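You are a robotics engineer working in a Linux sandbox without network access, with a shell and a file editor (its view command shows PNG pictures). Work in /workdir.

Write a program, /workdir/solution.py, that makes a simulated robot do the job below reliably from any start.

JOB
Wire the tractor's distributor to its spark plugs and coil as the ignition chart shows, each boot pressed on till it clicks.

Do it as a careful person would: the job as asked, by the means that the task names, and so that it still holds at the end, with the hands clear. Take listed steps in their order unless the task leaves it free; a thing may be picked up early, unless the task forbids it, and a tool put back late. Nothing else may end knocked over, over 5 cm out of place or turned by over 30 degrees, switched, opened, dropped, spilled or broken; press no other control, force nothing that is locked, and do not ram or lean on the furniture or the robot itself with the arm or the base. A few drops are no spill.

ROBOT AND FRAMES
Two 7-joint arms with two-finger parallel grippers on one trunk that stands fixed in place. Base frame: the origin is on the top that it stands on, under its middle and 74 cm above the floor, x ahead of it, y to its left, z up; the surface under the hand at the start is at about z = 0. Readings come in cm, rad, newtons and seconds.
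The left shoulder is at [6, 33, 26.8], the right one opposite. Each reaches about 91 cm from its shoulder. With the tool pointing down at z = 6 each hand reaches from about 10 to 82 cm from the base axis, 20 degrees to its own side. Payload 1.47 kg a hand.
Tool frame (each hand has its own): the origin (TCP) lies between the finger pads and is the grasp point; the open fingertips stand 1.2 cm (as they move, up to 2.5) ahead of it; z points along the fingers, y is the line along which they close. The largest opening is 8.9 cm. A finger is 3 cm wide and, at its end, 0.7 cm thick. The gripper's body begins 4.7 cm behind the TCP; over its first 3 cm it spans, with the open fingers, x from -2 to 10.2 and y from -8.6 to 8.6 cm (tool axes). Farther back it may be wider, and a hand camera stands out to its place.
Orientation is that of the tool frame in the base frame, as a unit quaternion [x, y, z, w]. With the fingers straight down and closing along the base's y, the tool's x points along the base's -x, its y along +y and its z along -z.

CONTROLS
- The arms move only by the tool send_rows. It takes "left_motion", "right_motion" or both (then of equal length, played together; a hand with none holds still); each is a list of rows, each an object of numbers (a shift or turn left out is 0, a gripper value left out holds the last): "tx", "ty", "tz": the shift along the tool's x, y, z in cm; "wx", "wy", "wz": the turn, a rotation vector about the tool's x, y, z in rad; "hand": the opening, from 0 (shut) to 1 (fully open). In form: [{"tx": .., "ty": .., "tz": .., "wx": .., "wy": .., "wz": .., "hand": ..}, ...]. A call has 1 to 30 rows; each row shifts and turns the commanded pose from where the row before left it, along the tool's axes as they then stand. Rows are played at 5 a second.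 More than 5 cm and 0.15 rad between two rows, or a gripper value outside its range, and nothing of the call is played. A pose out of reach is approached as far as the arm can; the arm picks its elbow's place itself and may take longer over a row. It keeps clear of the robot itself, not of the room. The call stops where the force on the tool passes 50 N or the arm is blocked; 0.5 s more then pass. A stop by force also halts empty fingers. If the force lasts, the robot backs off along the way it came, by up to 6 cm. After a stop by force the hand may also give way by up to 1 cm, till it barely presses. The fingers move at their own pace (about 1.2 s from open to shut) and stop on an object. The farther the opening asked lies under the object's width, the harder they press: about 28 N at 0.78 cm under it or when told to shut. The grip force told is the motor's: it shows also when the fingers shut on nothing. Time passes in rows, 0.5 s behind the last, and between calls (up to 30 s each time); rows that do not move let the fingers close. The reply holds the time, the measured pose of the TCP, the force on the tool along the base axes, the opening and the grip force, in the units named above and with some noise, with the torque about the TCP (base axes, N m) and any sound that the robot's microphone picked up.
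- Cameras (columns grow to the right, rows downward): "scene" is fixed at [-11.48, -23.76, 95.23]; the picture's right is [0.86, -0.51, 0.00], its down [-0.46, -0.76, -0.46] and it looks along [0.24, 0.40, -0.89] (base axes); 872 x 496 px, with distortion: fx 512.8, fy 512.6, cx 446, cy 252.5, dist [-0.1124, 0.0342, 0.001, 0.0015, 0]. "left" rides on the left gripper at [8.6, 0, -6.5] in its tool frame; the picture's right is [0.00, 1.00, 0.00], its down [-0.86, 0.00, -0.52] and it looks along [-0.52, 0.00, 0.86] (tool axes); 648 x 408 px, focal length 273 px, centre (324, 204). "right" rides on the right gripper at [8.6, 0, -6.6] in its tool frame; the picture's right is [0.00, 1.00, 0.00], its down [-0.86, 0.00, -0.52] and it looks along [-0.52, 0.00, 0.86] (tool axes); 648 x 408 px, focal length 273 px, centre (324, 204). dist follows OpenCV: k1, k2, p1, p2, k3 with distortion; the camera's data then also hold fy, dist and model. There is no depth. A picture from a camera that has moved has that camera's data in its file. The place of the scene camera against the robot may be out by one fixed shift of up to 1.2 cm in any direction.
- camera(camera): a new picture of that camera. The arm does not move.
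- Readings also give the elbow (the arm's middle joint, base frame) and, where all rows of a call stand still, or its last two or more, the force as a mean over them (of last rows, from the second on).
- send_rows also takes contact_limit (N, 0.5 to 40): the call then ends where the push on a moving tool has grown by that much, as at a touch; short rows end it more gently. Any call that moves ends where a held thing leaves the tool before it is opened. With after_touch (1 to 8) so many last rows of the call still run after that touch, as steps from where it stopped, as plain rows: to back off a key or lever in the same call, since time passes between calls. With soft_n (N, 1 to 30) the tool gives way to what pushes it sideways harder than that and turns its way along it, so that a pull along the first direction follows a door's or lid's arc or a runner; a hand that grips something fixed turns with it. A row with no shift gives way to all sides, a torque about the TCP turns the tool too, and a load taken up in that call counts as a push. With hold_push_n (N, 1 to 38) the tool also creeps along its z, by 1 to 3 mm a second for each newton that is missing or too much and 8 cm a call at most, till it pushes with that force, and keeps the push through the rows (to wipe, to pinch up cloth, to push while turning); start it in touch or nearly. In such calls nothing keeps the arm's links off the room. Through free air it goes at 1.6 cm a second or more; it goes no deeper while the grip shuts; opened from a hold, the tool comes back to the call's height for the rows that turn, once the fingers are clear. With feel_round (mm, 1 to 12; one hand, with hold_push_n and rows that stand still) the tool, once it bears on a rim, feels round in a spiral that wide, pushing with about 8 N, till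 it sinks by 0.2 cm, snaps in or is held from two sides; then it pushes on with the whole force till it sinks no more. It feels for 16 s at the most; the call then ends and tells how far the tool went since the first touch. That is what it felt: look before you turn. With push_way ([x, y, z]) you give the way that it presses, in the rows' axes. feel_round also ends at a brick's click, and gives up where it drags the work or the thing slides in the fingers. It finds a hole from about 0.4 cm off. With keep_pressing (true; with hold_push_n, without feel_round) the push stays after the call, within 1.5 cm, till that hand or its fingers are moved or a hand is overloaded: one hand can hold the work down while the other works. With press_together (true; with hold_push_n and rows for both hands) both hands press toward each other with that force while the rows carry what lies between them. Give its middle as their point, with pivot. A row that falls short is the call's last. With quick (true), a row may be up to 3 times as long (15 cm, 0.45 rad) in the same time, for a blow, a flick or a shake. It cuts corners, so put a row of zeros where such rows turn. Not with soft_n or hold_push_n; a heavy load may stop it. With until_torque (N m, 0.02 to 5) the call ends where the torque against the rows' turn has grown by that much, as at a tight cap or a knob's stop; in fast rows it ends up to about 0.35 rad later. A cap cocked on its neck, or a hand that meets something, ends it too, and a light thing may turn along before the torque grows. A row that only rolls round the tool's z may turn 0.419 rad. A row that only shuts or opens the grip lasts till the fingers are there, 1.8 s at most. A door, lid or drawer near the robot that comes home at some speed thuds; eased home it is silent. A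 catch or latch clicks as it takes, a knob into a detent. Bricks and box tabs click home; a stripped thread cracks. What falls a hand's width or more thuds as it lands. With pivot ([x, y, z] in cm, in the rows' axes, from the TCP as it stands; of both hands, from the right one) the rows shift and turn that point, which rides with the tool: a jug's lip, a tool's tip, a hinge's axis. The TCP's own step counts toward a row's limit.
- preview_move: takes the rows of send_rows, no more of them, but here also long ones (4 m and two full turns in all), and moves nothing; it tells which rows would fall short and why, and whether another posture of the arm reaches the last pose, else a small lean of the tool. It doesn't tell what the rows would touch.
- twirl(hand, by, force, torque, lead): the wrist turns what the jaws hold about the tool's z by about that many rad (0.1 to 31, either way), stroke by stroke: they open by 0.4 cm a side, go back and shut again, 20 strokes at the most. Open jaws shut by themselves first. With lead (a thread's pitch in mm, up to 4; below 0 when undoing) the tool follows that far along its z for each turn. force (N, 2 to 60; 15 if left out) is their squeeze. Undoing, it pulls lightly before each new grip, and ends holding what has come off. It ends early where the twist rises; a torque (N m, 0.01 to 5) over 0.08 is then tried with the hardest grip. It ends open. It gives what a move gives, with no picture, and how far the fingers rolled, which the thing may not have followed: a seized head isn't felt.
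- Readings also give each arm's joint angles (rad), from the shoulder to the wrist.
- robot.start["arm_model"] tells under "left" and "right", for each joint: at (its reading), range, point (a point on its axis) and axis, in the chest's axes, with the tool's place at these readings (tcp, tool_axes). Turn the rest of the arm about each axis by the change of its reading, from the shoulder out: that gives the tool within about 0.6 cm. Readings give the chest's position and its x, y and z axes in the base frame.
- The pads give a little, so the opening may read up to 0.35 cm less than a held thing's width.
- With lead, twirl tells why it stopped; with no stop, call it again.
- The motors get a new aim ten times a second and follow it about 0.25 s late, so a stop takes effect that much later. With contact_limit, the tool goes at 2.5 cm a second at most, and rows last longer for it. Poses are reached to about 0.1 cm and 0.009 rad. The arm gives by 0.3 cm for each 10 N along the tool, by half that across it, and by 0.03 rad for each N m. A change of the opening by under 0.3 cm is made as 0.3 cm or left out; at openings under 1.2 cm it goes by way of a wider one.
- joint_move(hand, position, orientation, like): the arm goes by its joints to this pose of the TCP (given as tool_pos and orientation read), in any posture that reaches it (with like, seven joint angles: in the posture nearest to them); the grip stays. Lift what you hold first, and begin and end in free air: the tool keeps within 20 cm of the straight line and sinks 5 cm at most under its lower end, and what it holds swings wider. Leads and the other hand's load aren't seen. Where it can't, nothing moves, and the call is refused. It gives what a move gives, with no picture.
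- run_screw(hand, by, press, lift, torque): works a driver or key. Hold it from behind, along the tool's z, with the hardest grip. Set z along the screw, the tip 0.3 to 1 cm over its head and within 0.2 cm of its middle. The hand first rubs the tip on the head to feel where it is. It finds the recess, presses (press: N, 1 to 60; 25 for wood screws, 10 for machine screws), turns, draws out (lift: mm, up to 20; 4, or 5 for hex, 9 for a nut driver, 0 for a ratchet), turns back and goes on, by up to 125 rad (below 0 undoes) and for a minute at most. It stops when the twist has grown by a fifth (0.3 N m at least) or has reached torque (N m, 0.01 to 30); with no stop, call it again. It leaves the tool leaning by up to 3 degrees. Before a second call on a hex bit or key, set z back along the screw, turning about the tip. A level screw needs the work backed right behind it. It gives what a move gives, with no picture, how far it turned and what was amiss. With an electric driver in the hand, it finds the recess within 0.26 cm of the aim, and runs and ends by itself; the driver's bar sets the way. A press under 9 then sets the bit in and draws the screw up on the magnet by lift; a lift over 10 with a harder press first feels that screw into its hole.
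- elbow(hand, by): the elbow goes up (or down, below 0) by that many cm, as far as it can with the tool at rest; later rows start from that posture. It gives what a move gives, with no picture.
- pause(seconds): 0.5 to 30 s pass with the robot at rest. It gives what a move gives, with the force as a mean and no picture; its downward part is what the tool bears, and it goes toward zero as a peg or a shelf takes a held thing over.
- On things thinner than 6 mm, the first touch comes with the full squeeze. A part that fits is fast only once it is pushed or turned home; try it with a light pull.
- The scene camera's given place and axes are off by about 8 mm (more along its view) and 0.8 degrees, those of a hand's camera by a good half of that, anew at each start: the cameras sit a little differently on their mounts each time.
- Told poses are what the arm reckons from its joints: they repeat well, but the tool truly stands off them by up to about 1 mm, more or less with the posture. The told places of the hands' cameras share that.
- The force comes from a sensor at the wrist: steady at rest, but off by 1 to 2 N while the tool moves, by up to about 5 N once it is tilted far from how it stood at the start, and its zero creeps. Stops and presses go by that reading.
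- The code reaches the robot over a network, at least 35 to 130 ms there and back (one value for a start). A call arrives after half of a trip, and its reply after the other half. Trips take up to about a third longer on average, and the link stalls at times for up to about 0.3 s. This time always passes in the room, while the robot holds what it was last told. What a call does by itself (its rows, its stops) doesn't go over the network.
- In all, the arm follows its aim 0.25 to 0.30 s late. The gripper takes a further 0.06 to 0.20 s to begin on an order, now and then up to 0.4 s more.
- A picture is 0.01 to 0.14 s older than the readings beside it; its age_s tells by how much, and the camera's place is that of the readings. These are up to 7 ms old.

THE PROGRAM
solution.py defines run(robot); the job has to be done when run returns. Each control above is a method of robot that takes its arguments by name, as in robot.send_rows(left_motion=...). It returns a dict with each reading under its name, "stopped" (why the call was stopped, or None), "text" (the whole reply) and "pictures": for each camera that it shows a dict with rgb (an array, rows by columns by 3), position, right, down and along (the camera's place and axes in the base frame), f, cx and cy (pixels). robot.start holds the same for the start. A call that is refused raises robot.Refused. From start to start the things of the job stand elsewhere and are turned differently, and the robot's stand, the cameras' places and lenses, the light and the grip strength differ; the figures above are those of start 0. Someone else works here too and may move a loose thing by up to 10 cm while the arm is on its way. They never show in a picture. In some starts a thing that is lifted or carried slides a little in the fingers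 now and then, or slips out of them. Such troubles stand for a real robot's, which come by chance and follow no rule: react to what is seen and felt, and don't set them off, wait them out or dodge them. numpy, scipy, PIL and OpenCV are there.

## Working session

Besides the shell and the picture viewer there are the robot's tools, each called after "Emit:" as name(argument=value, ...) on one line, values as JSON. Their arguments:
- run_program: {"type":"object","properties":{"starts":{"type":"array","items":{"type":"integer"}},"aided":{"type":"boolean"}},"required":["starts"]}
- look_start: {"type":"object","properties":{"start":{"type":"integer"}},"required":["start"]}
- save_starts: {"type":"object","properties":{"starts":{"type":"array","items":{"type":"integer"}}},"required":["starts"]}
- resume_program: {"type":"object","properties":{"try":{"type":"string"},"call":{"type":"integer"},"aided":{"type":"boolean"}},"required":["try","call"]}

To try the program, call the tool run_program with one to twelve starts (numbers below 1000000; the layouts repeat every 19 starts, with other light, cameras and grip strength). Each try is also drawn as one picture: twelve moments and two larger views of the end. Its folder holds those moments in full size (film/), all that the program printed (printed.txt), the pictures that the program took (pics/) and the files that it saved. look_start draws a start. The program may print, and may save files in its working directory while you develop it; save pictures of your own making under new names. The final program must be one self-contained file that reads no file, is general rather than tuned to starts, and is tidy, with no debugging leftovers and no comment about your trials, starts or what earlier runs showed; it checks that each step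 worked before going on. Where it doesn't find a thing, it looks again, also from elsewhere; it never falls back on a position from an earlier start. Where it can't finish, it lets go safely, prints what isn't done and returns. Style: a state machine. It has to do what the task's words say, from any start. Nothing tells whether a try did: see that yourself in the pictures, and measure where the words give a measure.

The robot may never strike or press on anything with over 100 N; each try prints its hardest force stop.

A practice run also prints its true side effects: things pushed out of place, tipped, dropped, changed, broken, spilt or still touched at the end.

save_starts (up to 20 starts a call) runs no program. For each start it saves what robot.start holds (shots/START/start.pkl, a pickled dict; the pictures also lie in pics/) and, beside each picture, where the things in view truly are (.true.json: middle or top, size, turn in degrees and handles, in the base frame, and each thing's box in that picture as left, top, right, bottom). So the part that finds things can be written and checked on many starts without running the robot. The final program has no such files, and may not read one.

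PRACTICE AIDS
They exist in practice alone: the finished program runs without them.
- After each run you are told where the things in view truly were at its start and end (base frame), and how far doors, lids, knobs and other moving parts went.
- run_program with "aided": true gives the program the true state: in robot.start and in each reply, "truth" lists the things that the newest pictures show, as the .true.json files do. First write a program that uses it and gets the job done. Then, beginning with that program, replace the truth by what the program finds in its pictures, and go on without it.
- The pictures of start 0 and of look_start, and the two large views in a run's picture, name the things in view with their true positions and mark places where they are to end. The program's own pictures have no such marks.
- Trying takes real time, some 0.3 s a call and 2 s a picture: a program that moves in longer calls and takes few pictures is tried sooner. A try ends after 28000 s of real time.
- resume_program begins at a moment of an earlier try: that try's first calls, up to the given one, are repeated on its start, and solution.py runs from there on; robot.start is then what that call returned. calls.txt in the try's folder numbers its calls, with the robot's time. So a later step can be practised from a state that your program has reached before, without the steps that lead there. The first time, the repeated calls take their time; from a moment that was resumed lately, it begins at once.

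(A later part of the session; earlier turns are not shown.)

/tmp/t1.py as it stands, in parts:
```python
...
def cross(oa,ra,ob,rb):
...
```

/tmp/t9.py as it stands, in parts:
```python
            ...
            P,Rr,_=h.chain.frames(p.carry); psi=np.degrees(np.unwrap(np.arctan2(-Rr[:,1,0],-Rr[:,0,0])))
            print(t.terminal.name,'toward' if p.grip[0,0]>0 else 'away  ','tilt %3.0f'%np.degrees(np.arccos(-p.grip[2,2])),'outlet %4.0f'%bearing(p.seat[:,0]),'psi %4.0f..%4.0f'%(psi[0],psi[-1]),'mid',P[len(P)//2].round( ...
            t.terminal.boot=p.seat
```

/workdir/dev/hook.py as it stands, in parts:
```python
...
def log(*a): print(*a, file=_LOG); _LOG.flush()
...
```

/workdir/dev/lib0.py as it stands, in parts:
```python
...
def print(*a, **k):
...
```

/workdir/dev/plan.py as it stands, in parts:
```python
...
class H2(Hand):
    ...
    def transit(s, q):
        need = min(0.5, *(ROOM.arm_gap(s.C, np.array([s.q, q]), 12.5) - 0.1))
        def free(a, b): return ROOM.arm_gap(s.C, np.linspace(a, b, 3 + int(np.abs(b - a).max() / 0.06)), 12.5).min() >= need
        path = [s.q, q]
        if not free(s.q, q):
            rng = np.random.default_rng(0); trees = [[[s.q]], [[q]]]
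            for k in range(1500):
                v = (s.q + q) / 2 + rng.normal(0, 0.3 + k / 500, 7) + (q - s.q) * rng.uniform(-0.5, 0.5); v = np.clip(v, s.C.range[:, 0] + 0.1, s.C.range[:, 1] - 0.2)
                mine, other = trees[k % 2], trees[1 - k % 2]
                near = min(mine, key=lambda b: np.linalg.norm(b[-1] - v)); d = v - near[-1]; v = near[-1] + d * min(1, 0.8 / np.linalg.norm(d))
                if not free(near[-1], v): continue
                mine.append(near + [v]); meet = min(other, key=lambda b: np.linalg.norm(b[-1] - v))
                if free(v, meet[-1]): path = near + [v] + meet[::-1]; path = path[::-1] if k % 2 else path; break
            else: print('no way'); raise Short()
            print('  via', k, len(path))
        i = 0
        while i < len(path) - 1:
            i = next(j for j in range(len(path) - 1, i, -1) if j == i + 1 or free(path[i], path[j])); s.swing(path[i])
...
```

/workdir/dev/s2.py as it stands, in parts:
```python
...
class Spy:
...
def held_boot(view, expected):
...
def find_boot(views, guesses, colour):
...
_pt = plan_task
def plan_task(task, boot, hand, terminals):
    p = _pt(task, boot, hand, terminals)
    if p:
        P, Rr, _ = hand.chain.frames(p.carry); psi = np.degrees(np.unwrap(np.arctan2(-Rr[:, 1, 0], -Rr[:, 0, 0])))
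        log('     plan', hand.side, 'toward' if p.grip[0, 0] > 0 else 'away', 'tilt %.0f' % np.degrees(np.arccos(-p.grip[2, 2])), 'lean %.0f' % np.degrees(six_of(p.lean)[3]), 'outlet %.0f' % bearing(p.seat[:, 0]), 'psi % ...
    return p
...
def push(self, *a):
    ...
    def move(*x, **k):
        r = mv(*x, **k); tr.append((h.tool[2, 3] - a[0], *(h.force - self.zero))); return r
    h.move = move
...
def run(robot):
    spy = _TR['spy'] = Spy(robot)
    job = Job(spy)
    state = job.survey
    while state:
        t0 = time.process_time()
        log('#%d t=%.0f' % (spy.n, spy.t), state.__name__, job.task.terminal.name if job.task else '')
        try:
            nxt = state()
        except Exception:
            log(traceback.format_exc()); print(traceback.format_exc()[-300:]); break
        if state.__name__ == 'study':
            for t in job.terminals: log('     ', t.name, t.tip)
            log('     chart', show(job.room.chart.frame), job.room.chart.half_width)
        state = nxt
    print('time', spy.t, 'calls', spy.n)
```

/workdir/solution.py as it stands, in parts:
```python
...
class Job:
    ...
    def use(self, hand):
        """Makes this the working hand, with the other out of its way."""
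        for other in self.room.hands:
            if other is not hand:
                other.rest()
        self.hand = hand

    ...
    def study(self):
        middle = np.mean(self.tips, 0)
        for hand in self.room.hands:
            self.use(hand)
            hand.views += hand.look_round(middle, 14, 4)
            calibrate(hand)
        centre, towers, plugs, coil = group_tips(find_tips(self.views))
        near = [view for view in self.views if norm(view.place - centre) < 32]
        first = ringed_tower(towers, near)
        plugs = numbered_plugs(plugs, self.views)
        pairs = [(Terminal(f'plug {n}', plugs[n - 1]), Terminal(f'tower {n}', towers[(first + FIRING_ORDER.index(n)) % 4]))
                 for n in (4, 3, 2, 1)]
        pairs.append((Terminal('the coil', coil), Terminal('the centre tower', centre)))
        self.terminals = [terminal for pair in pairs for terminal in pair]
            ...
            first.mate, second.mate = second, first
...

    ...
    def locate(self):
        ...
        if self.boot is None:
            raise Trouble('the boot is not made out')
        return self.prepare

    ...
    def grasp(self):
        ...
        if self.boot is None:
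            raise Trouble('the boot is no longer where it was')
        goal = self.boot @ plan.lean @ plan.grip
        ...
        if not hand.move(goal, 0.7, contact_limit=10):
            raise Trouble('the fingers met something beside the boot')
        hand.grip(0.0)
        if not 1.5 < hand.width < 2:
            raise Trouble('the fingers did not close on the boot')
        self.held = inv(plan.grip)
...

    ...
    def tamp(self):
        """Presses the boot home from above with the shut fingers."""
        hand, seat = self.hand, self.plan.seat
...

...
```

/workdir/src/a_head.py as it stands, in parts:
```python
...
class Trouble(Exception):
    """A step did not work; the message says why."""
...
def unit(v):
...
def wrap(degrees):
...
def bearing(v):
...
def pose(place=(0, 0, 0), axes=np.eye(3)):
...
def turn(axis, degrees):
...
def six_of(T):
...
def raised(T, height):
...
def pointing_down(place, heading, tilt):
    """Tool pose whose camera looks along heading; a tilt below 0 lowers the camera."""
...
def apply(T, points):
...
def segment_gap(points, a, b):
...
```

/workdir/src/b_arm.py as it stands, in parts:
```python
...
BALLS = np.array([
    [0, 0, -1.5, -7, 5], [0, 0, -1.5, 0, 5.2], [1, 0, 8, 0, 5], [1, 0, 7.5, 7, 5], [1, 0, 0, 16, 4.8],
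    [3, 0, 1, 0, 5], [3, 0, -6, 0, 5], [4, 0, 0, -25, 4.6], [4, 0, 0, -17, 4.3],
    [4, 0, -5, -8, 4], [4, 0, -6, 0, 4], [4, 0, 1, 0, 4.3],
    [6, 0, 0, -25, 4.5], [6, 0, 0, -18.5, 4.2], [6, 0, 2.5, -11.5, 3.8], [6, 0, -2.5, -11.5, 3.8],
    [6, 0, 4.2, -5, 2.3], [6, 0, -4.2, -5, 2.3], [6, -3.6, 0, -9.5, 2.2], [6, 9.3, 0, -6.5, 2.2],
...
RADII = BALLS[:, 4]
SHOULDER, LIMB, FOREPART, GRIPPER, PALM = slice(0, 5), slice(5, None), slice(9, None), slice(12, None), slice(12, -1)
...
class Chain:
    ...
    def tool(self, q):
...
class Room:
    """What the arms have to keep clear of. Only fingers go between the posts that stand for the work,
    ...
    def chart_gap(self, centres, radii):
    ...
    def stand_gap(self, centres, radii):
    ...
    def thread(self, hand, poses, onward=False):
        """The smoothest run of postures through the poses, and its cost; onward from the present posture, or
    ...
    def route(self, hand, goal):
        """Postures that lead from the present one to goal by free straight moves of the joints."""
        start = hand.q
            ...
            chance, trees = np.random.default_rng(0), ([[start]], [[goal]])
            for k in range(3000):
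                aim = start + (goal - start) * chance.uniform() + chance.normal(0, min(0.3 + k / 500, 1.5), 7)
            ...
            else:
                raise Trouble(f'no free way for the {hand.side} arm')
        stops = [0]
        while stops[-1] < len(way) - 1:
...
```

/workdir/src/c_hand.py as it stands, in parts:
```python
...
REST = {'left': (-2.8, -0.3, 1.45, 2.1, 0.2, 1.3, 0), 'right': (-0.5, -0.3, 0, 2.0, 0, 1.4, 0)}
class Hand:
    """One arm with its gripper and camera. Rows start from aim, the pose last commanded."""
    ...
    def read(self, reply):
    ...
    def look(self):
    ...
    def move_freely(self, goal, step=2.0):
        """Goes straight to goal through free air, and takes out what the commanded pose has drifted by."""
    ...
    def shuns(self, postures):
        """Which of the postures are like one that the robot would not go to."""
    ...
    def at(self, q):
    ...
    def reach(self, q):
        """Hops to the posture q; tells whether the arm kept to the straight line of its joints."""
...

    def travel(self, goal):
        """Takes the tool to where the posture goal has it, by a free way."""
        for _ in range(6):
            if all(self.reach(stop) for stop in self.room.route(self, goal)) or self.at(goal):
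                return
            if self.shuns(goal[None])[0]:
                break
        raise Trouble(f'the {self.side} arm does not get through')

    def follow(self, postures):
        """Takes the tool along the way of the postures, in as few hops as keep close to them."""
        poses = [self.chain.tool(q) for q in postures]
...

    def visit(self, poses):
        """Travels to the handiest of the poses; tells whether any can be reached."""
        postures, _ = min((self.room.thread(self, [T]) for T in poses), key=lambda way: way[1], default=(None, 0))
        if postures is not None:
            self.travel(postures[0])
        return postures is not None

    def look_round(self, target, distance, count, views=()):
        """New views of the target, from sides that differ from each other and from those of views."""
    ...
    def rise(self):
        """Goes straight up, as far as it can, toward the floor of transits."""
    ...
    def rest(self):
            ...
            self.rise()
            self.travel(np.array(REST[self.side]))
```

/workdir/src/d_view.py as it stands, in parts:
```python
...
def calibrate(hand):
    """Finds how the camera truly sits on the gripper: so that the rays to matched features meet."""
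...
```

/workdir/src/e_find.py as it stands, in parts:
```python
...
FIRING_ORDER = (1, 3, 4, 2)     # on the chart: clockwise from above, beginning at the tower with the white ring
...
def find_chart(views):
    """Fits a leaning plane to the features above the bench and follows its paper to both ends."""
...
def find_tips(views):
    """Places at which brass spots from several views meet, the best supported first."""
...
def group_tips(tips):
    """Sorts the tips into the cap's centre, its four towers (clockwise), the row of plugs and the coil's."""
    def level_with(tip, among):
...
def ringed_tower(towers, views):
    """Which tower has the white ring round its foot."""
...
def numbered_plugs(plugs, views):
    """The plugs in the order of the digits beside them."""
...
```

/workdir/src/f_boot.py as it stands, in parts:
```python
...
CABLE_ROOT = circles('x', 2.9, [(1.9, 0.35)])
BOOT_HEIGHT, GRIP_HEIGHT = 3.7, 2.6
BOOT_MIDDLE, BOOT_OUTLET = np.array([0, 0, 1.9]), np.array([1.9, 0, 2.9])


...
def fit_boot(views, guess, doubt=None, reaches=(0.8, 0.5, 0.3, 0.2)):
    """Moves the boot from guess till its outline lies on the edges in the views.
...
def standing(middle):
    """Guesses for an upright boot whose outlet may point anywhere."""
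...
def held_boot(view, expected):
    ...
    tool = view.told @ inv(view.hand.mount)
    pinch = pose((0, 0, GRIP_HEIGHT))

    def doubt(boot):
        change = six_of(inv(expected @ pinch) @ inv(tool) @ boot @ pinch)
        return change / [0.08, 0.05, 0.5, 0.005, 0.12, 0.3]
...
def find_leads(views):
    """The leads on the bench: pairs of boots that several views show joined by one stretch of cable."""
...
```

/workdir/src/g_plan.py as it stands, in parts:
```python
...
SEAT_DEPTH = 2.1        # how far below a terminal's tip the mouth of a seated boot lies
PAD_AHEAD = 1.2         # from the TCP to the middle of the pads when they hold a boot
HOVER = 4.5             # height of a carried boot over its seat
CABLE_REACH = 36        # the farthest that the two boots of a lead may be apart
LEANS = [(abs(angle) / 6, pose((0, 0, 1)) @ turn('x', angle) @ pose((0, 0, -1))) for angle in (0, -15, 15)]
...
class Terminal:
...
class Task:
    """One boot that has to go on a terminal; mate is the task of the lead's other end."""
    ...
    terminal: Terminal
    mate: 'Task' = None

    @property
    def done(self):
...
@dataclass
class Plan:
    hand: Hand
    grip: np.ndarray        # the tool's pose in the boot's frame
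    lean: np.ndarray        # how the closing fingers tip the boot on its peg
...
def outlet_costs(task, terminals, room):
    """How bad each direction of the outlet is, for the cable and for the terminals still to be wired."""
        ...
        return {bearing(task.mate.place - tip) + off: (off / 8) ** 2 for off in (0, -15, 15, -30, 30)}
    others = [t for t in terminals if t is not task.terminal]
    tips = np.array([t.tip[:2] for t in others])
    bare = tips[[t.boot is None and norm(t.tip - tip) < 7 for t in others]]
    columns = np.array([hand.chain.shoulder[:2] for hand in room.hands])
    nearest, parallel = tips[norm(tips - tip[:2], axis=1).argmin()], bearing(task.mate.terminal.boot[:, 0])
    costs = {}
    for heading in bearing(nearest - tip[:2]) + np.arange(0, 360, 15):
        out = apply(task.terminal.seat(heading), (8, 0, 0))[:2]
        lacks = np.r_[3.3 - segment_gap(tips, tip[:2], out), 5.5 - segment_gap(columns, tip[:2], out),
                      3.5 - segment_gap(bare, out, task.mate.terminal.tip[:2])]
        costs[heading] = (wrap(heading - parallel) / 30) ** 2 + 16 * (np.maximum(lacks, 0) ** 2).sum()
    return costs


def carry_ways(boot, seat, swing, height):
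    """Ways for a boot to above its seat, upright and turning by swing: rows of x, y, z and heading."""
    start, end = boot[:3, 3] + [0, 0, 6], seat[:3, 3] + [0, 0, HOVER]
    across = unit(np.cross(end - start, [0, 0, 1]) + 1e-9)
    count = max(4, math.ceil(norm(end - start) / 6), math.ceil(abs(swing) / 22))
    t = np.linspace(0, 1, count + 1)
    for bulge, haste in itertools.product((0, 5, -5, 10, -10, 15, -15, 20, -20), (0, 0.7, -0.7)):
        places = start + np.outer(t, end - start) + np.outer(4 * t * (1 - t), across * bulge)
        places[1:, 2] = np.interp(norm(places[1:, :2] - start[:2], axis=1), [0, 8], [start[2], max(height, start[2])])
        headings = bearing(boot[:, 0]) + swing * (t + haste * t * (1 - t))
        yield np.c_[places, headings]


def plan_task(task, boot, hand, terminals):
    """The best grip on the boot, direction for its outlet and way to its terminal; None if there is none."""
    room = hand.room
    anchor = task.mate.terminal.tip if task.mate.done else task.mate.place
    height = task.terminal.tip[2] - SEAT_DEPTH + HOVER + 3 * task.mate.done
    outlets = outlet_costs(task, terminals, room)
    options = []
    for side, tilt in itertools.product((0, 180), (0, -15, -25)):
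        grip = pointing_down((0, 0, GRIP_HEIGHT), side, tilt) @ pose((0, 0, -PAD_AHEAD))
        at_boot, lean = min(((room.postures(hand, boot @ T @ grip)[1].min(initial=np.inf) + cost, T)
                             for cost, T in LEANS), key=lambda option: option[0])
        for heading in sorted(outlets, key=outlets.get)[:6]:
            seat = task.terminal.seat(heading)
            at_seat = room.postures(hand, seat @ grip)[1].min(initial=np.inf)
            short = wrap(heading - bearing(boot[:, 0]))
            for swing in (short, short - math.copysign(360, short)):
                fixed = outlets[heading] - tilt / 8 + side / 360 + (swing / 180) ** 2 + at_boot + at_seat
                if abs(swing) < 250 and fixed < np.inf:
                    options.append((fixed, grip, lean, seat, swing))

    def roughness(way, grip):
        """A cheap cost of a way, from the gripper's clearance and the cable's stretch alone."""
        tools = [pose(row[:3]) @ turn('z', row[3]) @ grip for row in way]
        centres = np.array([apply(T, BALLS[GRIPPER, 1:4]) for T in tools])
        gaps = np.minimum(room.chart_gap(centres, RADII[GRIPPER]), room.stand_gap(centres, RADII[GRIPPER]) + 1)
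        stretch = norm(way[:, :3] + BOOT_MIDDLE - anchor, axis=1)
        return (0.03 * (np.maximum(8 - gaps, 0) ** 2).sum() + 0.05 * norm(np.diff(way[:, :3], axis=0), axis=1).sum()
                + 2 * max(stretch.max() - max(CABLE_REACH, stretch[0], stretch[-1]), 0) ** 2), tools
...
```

```bash
cd /workdir && python3 - <<'E'
p='src/c_hand.py'; s=open(p).read()
a=s.index("    def travel(self, goal):"); b=s.index("    def follow(self, postures):")
s=s[:a]+'''    def travel(self, goal):
        """Takes the tool to where the posture goal has it, by a free way; tells whether there is one."""
        for _ in range(6):
            stops = [] if self.shuns(goal[None])[0] else self.room.route(self, goal)
            if not stops:
                break
            if all(self.reach(stop) for stop in stops) or self.at(goal):
                return True
        return False

'''+s[b:]
a=s.index("    def visit(self, poses):"); b=s.index("    def look_round(")
s=s[:a]+'''    def visit(self, poses):
        """Travels to the handiest of the poses; tells whether any can be reached."""
        ways = sorted((self.room.thread(self, [T]) for T in poses), key=lambda way: way[1])
        return any(self.travel(postures[0]) for postures, cost in ways[:3] if cost < np.inf)

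'''+s[b:]
s=s.replace("""            self.travel(np.array(REST[self.side]))
""","""            if not self.travel(np.array(REST[self.side])):
                raise Trouble(f'the {self.side} arm finds no way to its rest')
""")
open(p,'w').write(s)

p='src/b_arm.py'; s=open(p).read()
s=s.replace("""                raise Trouble(f'no free way for the {hand.side} arm')
""","""                return []
""")
s=s.replace('''"""Postures that lead from the present one to goal by free straight moves of the joints."""''','''"""Postures that lead from the present one to goal by free straight moves of the joints, if there are any."""''')
s=s.replace("for k in range(3000):","for k in range(1500):")
open(p,'w').write(s)

p='src/g_plan.py'; s=open(p).read()
a=s.index("    others = [t for t in terminals"); b=s.index("def carry_ways")
s=s[:a]+'''    others = [t for t in terminals if t is not task.terminal]
    tips, bare = np.array([t.tip[:2] for t in others]), np.array([t.boot is None for t in others])
    near = norm(tips - tip[:2], axis=1)
    columns = np.array([hand.chain.shoulder[:2] for hand in room.hands])
    mate = task.mate.terminal
    costs = {}
    for heading in bearing(tips[near.argmin()] - tip[:2]) + np.arange(0, 360, 15):
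        out = apply(task.terminal.seat(heading), (8, 0, 0))[:2]
        lacks = np.r_[4 * (2.3 + bare - segment_gap(tips, tip[:2], out)),
                      4 * (3.5 - segment_gap(tips[bare & (near < 7)], out, mate.tip[:2])),
                      9 - np.minimum(segment_gap(columns, tip[:2], out), segment_gap(columns, out, mate.tip[:2]))]
        costs[heading] = (wrap(heading - bearing(mate.boot[:, 0])) / 30) ** 2 + (np.maximum(lacks, 0) ** 2).sum()
    return costs


'''+s[b:]
a=s.index("def carry_ways"); 
s=s[:a]+'''def carry_ways(boot, seat, swing, height):
    """Ways for a boot to above its seat, upright and turning by swing: rows of x, y, z and heading."""
    start, end = boot[:3, 3] + [0, 0, np.clip(height - boot[2, 3], 0, 6)], seat[:3, 3] + [0, 0, HOVER]
    across = unit(np.cross(end - start, [0, 0, 1]) + 1e-9)
    count = max(2, math.ceil(norm(end - start) / 6), math.ceil(abs(swing) / 22))
    t = np.linspace(0, 1, count + 1)
    for bulge, haste in itertools.product((0, 5, -5, 10, -10, 15, -15, 20, -20), (0, 0.7, -0.7)):
        places = start + np.outer(t, end - start) + np.outer(4 * t * (1 - t), across * bulge)
        places[1:, 2] = np.interp(norm(places[1:, :2] - start[:2], axis=1), [0, 8], [start[2], max(height, start[2])])
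        headings = bearing(boot[:, 0]) + swing * (t + haste * t * (1 - t))
        yield np.c_[places, headings]


def grips_on(boot, hand):
    """The grips by which the hand can take an upright boot, each with its cost and with how it tips the boot."""
    for side, tilt in itertools.product((0, 180), (0, -15, -25)):
        grip = pointing_down((0, 0, GRIP_HEIGHT), side, tilt) @ pose((0, 0, -PAD_AHEAD))
        cost, lean = min(((hand.room.postures(hand, boot @ T @ grip)[1].min(initial=np.inf) + cost, T)
                          for cost, T in LEANS), key=lambda option: option[0])
        yield cost - tilt / 8 + side / 360, grip, lean


def plan_task(task, boot, hand, terminals, held=None):
    """The best grip on the boot (unless it is held), direction for its outlet and way to its terminal, or None."""
    room = hand.room
    anchor = task.mate.terminal.tip if task.mate.done else task.mate.place
    height = task.terminal.tip[2] - SEAT_DEPTH + HOVER + 3 * task.mate.done
    outlets = outlet_costs(task, terminals, room)
    options = []
    for at_boot, grip, lean in grips_on(boot, hand) if held is None else [(0, inv(held), None)]:
        for heading in sorted(outlets, key=outlets.get)[:6]:
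            seat = task.terminal.seat(heading)
            at_seat = room.postures(hand, seat @ grip)[1].min(initial=np.inf)
            short = wrap(heading - bearing(boot[:, 0]))
            for swing in (short, short - math.copysign(360, short)):
                fixed = outlets[heading] + (swing / 180) ** 2 + at_boot + at_seat
                if abs(swing) < 250 and fixed < np.inf:
                    options.append((fixed, grip, lean, seat, swing))

    def roughness(way, grip):
        """A cheap cost of a way, from the gripper's clearance and the cable's stretch alone."""
        tools = [pose(row[:3]) @ turn('z', row[3]) @ grip for row in way]
        centres = np.array([apply(T, BALLS[GRIPPER, 1:4]) for T in tools])
        gaps = np.minimum(room.chart_gap(centres, RADII[GRIPPER]), room.stand_gap(centres, RADII[GRIPPER]) + 1)
        stretch = norm(way[:, :3] + BOOT_MIDDLE - anchor, axis=1)
        return (0.03 * (np.maximum(8 - gaps, 0) ** 2).sum() + 0.05 * norm(np.diff(way[:, :3], axis=0), axis=1).sum()
                + 2 * max(stretch.max() - max(CABLE_REACH, stretch[0], stretch[-1]), 0) ** 2), tools

    trials = []
    for fixed, grip, lean, seat, swing in sorted(options, key=lambda option: option[0])[:30]:
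        ways = sorted((roughness(way, grip) for way in carry_ways(boot, seat, swing, height)), key=lambda way: way[0])
        trials += [(fixed + rough + rank / 2, grip, lean, seat, tools) for rank, (rough, tools) in enumerate(ways[:5])]
    best, least = None, np.inf
    for fixed, grip, lean, seat, tools in sorted(trials, key=lambda trial: trial[0]):
        if fixed + 1 > least:
            break
        approach = [raised(boot @ lean @ grip, h) for h in (11, 7.5, 4, 0, 3)] if held is None else []
        ending = [raised(seat @ grip, h) for h in (HOVER, 0, 7)]
        postures, cost = room.thread(hand, approach + tools + ending, onward=held is not None)
        if fixed + cost / 8 < least:
            best, least = Plan(grip, lean, seat, postures[:3], postures[len(approach):-2]), fixed + cost / 8
    return best


'''
s=s.replace("""class Plan:
    hand: Hand
""","""class Plan:
""")
s=s.replace("""    mate: 'Task' = None
""","""    mate: 'Task' = None
    setbacks: int = 0
""")
open(p,'w').write(s)
E
cat > src/h_job.py <<'E'
# ---------------------------------------------------------------- the job

# Where a hand looks from in the survey: x, y from the middle of the bench toward its own side, heading, tilt.
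STATIONS = ((22, 38, 270, 10), (24, 26, 240, 0), (26, 18, 180, 5), (22, 10, 90, 10), (24, -4, 90, 15),
            (26, -6, 170, 0), (22, -16, 110, -10))
BENCH_MIDDLE, SURVEY_HEIGHT = 20, 37
OPEN, AJAR = 0.42, 0.3
FINGERTIP_AHEAD = 2.4       # of the TCP, when the fingers are shut
RIM = 1.75                  # a boot that stays higher than this over its seat has not gone over the terminal
DABS = [(0, 0), (0.35, 0), (-0.35, 0), (0, 0.3), (0, -0.3), (0.7, 0), (-0.7, 0),
        (0.4, 0.4), (-0.4, -0.4), (0.4, -0.4), (-0.4, 0.4)]
LOOKS, SETBACKS = 4, 6


class Job:
    """The state machine: each state is a method that returns the next one, or raises Trouble."""

    def __init__(self, robot):
        self.room = Room()
        self.room.hands = [Hand(robot, side, self.room) for side in ('left', 'right')]
        self.leads, self.tips, self.terminals, self.tasks, self.close_views = [], [], [], [], []
        self.task = self.hand = self.plan = self.boot = self.held = None
        self.rounds, self.zero = 0, np.zeros(3)

    @property
    def views(self):
        return [view for hand in self.room.hands for view in hand.views]

    def use(self, hand):
        """Makes this the working hand, with the other out of its way."""
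        for other in self.room.hands:
            if other is not hand:
                other.rest()
        self.hand = hand

    # ------------------------------------------------------------ getting to know the bench

    def survey(self):
        """Looks over the bench from high up, for the chart and the leads."""
        for hand in self.room.hands:
            hand.rise()
        for hand, sign in zip(self.room.hands[::-1], (-1, 1)):
            self.use(hand)
            for x, y, heading, tilt in STATIONS:
                place = (x + 3 * self.rounds, BENCH_MIDDLE + sign * (y + 4 * self.rounds), SURVEY_HEIGHT)
                if hand.visit([pointing_down(place, sign * heading, tilt)]):
                    hand.views.append(hand.look())
        for hand in self.room.hands:
            calibrate(hand)
        self.room.chart = find_chart(self.views)
        self.leads, self.tips = find_leads(self.views), find_tips(self.views)
        if sorted(lead.colour for lead in self.leads) != ['blue'] + 4 * ['orange']:
            raise Trouble('the five leads are not found')
        if len(self.tips) < 5:
            raise Trouble('the terminals are not found')
        self.room.floor = np.median(self.tips, 0)[2] + 6.5
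        return self.study

    def study(self):
        """Looks closely at the terminals and gives each boot its own."""
        for hand in self.room.hands:
            self.use(hand)
            hand.views += hand.look_round(np.mean(self.tips, 0), 14 + 2 * self.rounds, 4)
            calibrate(hand)
        centre, towers, plugs, coil = group_tips(find_tips(self.views))
        first = ringed_tower(towers, [view for view in self.views if norm(view.place - centre) < 32])
        plugs = numbered_plugs(plugs, self.views)
        pairs = [(Terminal(f'plug {n}', plugs[n - 1]), Terminal(f'tower {n}', towers[(first + FIRING_ORDER.index(n)) % 4]))
                 for n in (4, 3, 2, 1)]
        pairs.append((Terminal('the coil', coil), Terminal('the centre tower', centre)))
        self.terminals = [terminal for pair in pairs for terminal in pair]
        self.room.posts = [(tip, 7, tip[2] - 0.5) for tip in plugs] + [(centre, 5, centre[2] + 1.8), (coil, 2.5, coil[2] + 1.8)]
        orange = [lead for lead in self.leads if lead.colour == 'orange']
        blue = [lead for lead in self.leads if lead.colour == 'blue']
        order = linear_sum_assignment([[norm(lead.ends[1] - plug.tip) ** 2 for lead in orange] for plug, _ in pairs[:4]])[1]
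        for lead, pair in zip([orange[i] for i in order] + blue, pairs):
            first, second = (Task(lead.colour, end, terminal) for end, terminal in zip(lead.ends, pair))
            first.mate, second.mate = second, first
            self.tasks += [first, second]
        return self.choose

    # ------------------------------------------------------------ one boot

    def choose(self):
        left = [task for task in self.tasks if not task.done and max(task.setbacks, task.mate.setbacks) < SETBACKS]
        self.task = left[0] if left else None
        return self.locate if left else self.finish

    def locate(self):
        task = self.task
        self.use(min(self.room.hands, key=lambda hand: norm(hand.chain.shoulder - task.place)))
        self.hand.rise()
        self.close_views = []
        for _ in range(2):
            self.close_views += self.hand.look_round(task.place, 16, 2, self.close_views)
            self.boot = find_boot(self.close_views, standing(task.place), task.colour)
            if self.boot is not None:
                return self.prepare
        raise Trouble('the boot is not made out')

    def prepare(self):
        self.plan = plan_task(self.task, self.boot, self.hand, self.terminals)
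        if self.plan is None:
            raise Trouble('there is no way to the terminal')
        return self.grasp

    def grasp(self):
        hand, plan = self.hand, self.plan
        if not hand.travel(plan.approach[0]):
            raise Trouble('there is no way to the boot')
        hand.grip(OPEN)
        hand.follow(plan.approach[1:])
        self.boot = find_boot(self.close_views + [hand.look()], [self.boot], self.task.colour)
        if self.boot is None:
            raise Trouble('the boot is no longer where it was')
        goal = self.boot @ plan.lean @ plan.grip
        hand.move_freely(raised(goal, 3.5))
        if not hand.move(goal, 0.7, contact_limit=10):
            raise Trouble('the fingers met something beside the boot')
        hand.grip(0.0)
        if not 1.5 < hand.width < 2:
            raise Trouble('the fingers did not close on the boot')
        self.held = inv(plan.grip)
        hand.move(raised(hand.aim, 3), 1)
        return self.replan if self.has_slid() else self.carry

    def has_slid(self):
        """Looks at the held boot, and takes note if it has moved between the pads."""
        if self.hand.width < 1.2:
            raise Trouble('the boot has slipped out')
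        seen = held_boot(self.hand.look(), self.held)
        if seen is None:
            return False
        change = six_of(inv(self.held @ PINCH) @ seen @ PINCH)
        slid = norm(change[:3]) > 0.55 or abs(change[4]) > math.radians(6)
        if slid:
            self.held = seen
        return slid

    def replan(self):
        self.plan = plan_task(self.task, self.hand.tool @ self.held, self.hand, self.terminals, self.held)
        if self.plan is None:
            raise Trouble('there is no way on with the boot')
        return self.carry

    def carry(self):
        self.hand.follow(self.plan.carry)
        return self.replan if self.has_slid() else self.engage

    def push(self, goal, deepest, limit):
        """Pushes down in short steps, giving way sideways, till the boot clicks, the tool is that far over goal
        or the force has reached limit; tells whether the boot has clicked."""
        hand = self.hand
        while 'snap' not in hand.sounds:
            load, height = hand.force - self.zero, hand.tool[2, 3] - goal[2, 3]
            if load[2] > limit or height < deepest or hand.aim[2, 3] < goal[2, 3] - 3:
                return False
            hand.move(pose(np.r_[0.01 * load[:2], -0.25]) @ hand.aim)
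        return True

    def engage(self):
        """Brings the boot's mouth over the terminal, dabbing round it where the rim catches."""
        hand = self.hand
        hand.sounds.clear()
        for dab in DABS:
            goal = self.plan.seat @ pose((*dab, 0)) @ inv(self.held)
            hand.move_freely(raised(goal, SEAT_DEPTH + 0.7))
            self.zero = hand.force
            hand.move(raised(goal, 1), 0.2, contact_limit=5)
            self.push(goal, RIM - 0.2, 12)
            if hand.width < 1.2:
                raise Trouble('the boot has slipped out')
            if hand.tool[2, 3] - goal[2, 3] < RIM:
                return self.press
            hand.move(raised(hand.aim, 1))
        raise Trouble('the boot does not go over the terminal')

    def press(self):
        if self.push(self.plan.seat @ inv(self.held), -0.6, 32):
            self.task.terminal.boot = self.plan.seat
        return self.release

    def ease(self):
        self.hand.move(raised(self.hand.aim, 0.025 * max(self.hand.force[2] - self.zero[2], 0)))

    def release(self):
        hand, seat = self.hand, self.plan.seat
        self.ease()
        hand.grip(AJAR)
        self.held, self.task.place = None, apply(seat, BOOT_MIDDLE)
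        hand.move(raised(hand.aim, 4), 1.5)
        boot, shares = fit_boot([hand.look()], seat, reaches=(0.5, 0.3, 0.2))
        log('     seated', shares, boot[:3, 3] - seat[:3, 3], np.degrees(six_of(inv(seat) @ boot)[3:]))
        return self.choose if self.task.done else self.tamp

    def tamp(self):
        """Presses the boot home from above with the shut fingers."""
        hand, seat = self.hand, self.plan.seat
        goal = pose(apply(seat, (0, 0, BOOT_HEIGHT)), hand.aim[:3, :3]) @ pose((0, 0, -FINGERTIP_AHEAD))
        hand.move_freely(raised(goal, 3))
        hand.grip(0.0)
        self.zero = hand.force
        hand.move(goal, 0.2, contact_limit=5)
        clicked = self.push(goal, -0.6, 40)
        hand.move(raised(goal, 3))
        hand.grip(AJAR)
        if not clicked:
            raise Trouble('the boot does not click')
        self.task.terminal.boot = seat
        return self.choose

    # ------------------------------------------------------------ setbacks and the end

    def recover(self, state):
        """The state to go on with after a setback in this one."""
        if not self.tasks:
            self.rounds += 1
            return state if self.rounds < LOOKS else self.finish
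        if self.task is None:
            return None
        self.task.setbacks += 1
        if self.held is not None and self.hand.width > 1.2:
            return self.replan if self.task.setbacks < SETBACKS else self.set_down
        self.held = None
        return self.withdraw if self.task.setbacks < SETBACKS else self.choose

    def withdraw(self):
        self.hand.grip(OPEN)
        self.hand.move(raised(self.hand.aim, 2))
        return self.choose

    def set_down(self):
        raise NotImplementedError

    def finish(self):
        self.task = None
        for hand in self.room.hands:
            hand.rest()


def run(robot):
    job = Job(robot)
    state = job.survey
    while state:
        try:
            state = state()
        except (Trouble, robot.Refused) as trouble:
            print(f'{state.__name__}: {trouble}')
            state = job.recover(state)
E
python3 - <<'E'
p='/workdir/src/f_boot.py'; s=open(p).read()
s=s.replace("BOOT_HEIGHT, GRIP_HEIGHT = 3.7, 2.6\n","BOOT_HEIGHT, GRIP_HEIGHT = 3.7, 2.6\nPINCH = pose((0, 0, GRIP_HEIGHT))\n")
s=s.replace("    pinch = pose((0, 0, GRIP_HEIGHT))\n","").replace("@ pinch)","@ PINCH)")
open(p,'w').write(s)
p='/workdir/dev/s2.py'; s=open(p).read()
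s=s.replace("def plan_task(task, boot, hand, terminals):\n    p = _pt(task, boot, hand, terminals)","def plan_task(task, boot, hand, terminals, held=None):\n    p = _pt(task, boot, hand, terminals, held)")
s=s.replace("'lean %.0f' % np.degrees(six_of(p.lean)[3]), ","'lean %.0f' % (np.degrees(six_of(p.lean)[3]) if p.lean is not None else 0), ")
s=s.replace("h.tool[2, 3] - a[0]","h.tool[2, 3] - a[0][2, 3]")
s=s.replace("""        except Exception:
""","""        except (Trouble, robot.Refused) as e:
            log('   TROUBLE', e); print(state.__name__, job.task.terminal.name if job.task else '', e)
            if job.task and job.task.setbacks >= STOP_AFTER: break
            state = job.recover(state); continue
        except Exception:
""")
s=s.replace("    print('time', spy.t","""        if nxt == job.finish and SHOTS:
            job.use(job.room.hands[1]); job.hand.rise()
            for p, psi, tilt in SHOTS:
                if job.hand.visit([pointing_down(p, psi, tilt)]): job.hand.look()
    print('time', spy.t""")
s=s.replace("DEBUG=0","STOP_AFTER = 1\nSHOTS = [((12, 18, 26), 90, 0), ((17, 22, 30), 110, 0), ((20, 20, 28), 130, 10)]")
open(p,'w').write(s)
E
sed -i 's/^DEBUG=0/pass/' dev/s0.py; sed -i 's/p.grip\[0,0\]>0 else/p.grip[0,0]>0 else/' /tmp/t9.py; sh dev/mk.sh s0; python3 /tmp/t9.py 2
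```

```text
P4 away   tilt   0 outlet  -51 psi    0.. -51 mid [19. -7. 16.] q [-1.24 -0.56  2.17  1.74 -2.63 -1.11  1.67] | look 0.4s plan 1.4s hops 9 7 15s
T4 toward tilt  25 outlet  -60 psi   -5.. 120 mid [16.  2. 19.] q [ 1.13  0.4   0.21  1.75 -2.8  -0.71 -1.  ] | look 0.4s plan 2.6s hops 5 8 7s
P3 away   tilt   0 outlet   67 psi   -0..  67 mid [29. 39. 16.] q [-0.14 -0.37  0.82  2.49 -2.81 -0.93  1.61] | look 0.5s plan 1.2s hops 4 5 12s
T3 away   tilt  15 outlet   60 psi  -98..  60 mid [25. 25. 19.] q [ 1.57 -0.41  0.01  2.73  3.   -1.05  2.71] | look 0.4s plan 2.0s hops 7 6 20s
P2 away   tilt   0 outlet   65 psi   -0..  65 mid [25. 41. 16.] q [ 1.26 -0.54 -0.48  2.68  2.85 -0.96  2.14] | look 0.5s plan 0.7s hops 5 6 16s
T2 toward tilt  15 outlet  -30 psi   65.. 150 mid [19. 28. 19.] q [ 1.19 -1.06  0.17  2.97  0.33  1.44  0.65] | look 0.5s plan 3.4s hops 5 7 16s
P1 away   tilt   0 outlet   63 psi    0..  63 mid [21. 47. 16.] q [ 0.31 -0.56 -0.22  2.74  3.   -0.96  1.3 ] | look 0.6s plan 1.9s hops 6 5 12s
T1 away   tilt  25 outlet   45 psi -130..-315 mid [25. 32. 19.] q [ 1.76 -1.    0.28  2.95  0.04  1.57 -0.5 ] | look 0.6s plan 8.0s hops 5 10 10s
CO toward tilt   0 outlet  -38 psi -180..-218 mid [11. -3. 17.] q [ 0.5   0.43  1.25  1.99  2.67 -1.06 -0.51] | look 0.7s plan 1.1s hops 10 6 19s
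TC toward tilt  25 outlet  -90 psi  -37..  90 mid [17.  6. 19.] q [ 1.15  0.41  0.55  1.75  2.74 -0.63  0.32] | look 0.5s plan 0.9s hops 5 8 12s
P4 away   tilt   0 outlet  -51 psi    0.. -51 mid [19. -7. 16.] q [-1.24 -0.56  2.17  1.74 -2.63 -1.11  1.67] | look 0.5s plan 1.7s hops 9 7 15s
T4 toward tilt  15 outlet  -60 psi   -5.. 120 mid [20.  5. 19.] q [ 0.08  1.25  1.72  2.14 -1.26  1.26 -2.99] | look 0.5s plan 1.2s hops 6 8 11s
P3 away   tilt   0 outlet   67 psi   -0..  67 mid [29. 39. 16.] q [-0.14 -0.37  0.82  2.49 -2.81 -0.93  1.61] | look 0.5s plan 1.3s hops 4 5 12s
T3 away   tilt  15 outlet   60 psi  -98..  60 mid [25. 25. 19.] q [ 1.57 -0.41  0.01  2.73  3.   -1.05  2.71] | look 0.4s plan 2.0s hops 6 6 20s
P2 away   tilt   0 outlet   65 psi   -0..  65 mid [25. 41. 16.] q [ 1.26 -0.54 -0.48  2.68  2.85 -0.96  2.14] | look 0.5s plan 0.7s hops 5 6 16s
T2 toward tilt  15 outlet  -30 psi   65.. 150 mid [23. 25. 19.] q [ 1.19 -1.06  0.17  2.97  0.33  1.44  0.65] | look 0.5s plan 2.4s hops 5 6 16s
P1 away   tilt   0 outlet   63 psi    0..  63 mid [21. 47. 16.] q [ 0.31 -0.56 -0.22  2.74  3.   -0.96  1.3 ] | look 0.5s plan 1.5s hops 6 5 12s
T1 away   tilt  25 outlet   30 psi -130..-330 mid [24. 31. 19.] q [ 1.8  -1.09  0.37  2.97  0.05  1.58 -0.71] | look 0.5s plan 1.7s hops 5 8 10s
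CO toward tilt   0 outlet  -38 psi -180..-218 mid [11. -3. 17.] q [ 0.5   0.43  1.25  1.99  2.67 -1.06 -0.51] | look 0.5s plan 0.8s hops 9 6 22s
TC toward tilt  25 outlet  -90 psi  -37..  90 mid [17.  6. 19.] q [ 1.15  0.41  0.55  1.75  2.74 -0.63  0.32] | look 0.4s plan 1.0s hops 5 8 13s
```

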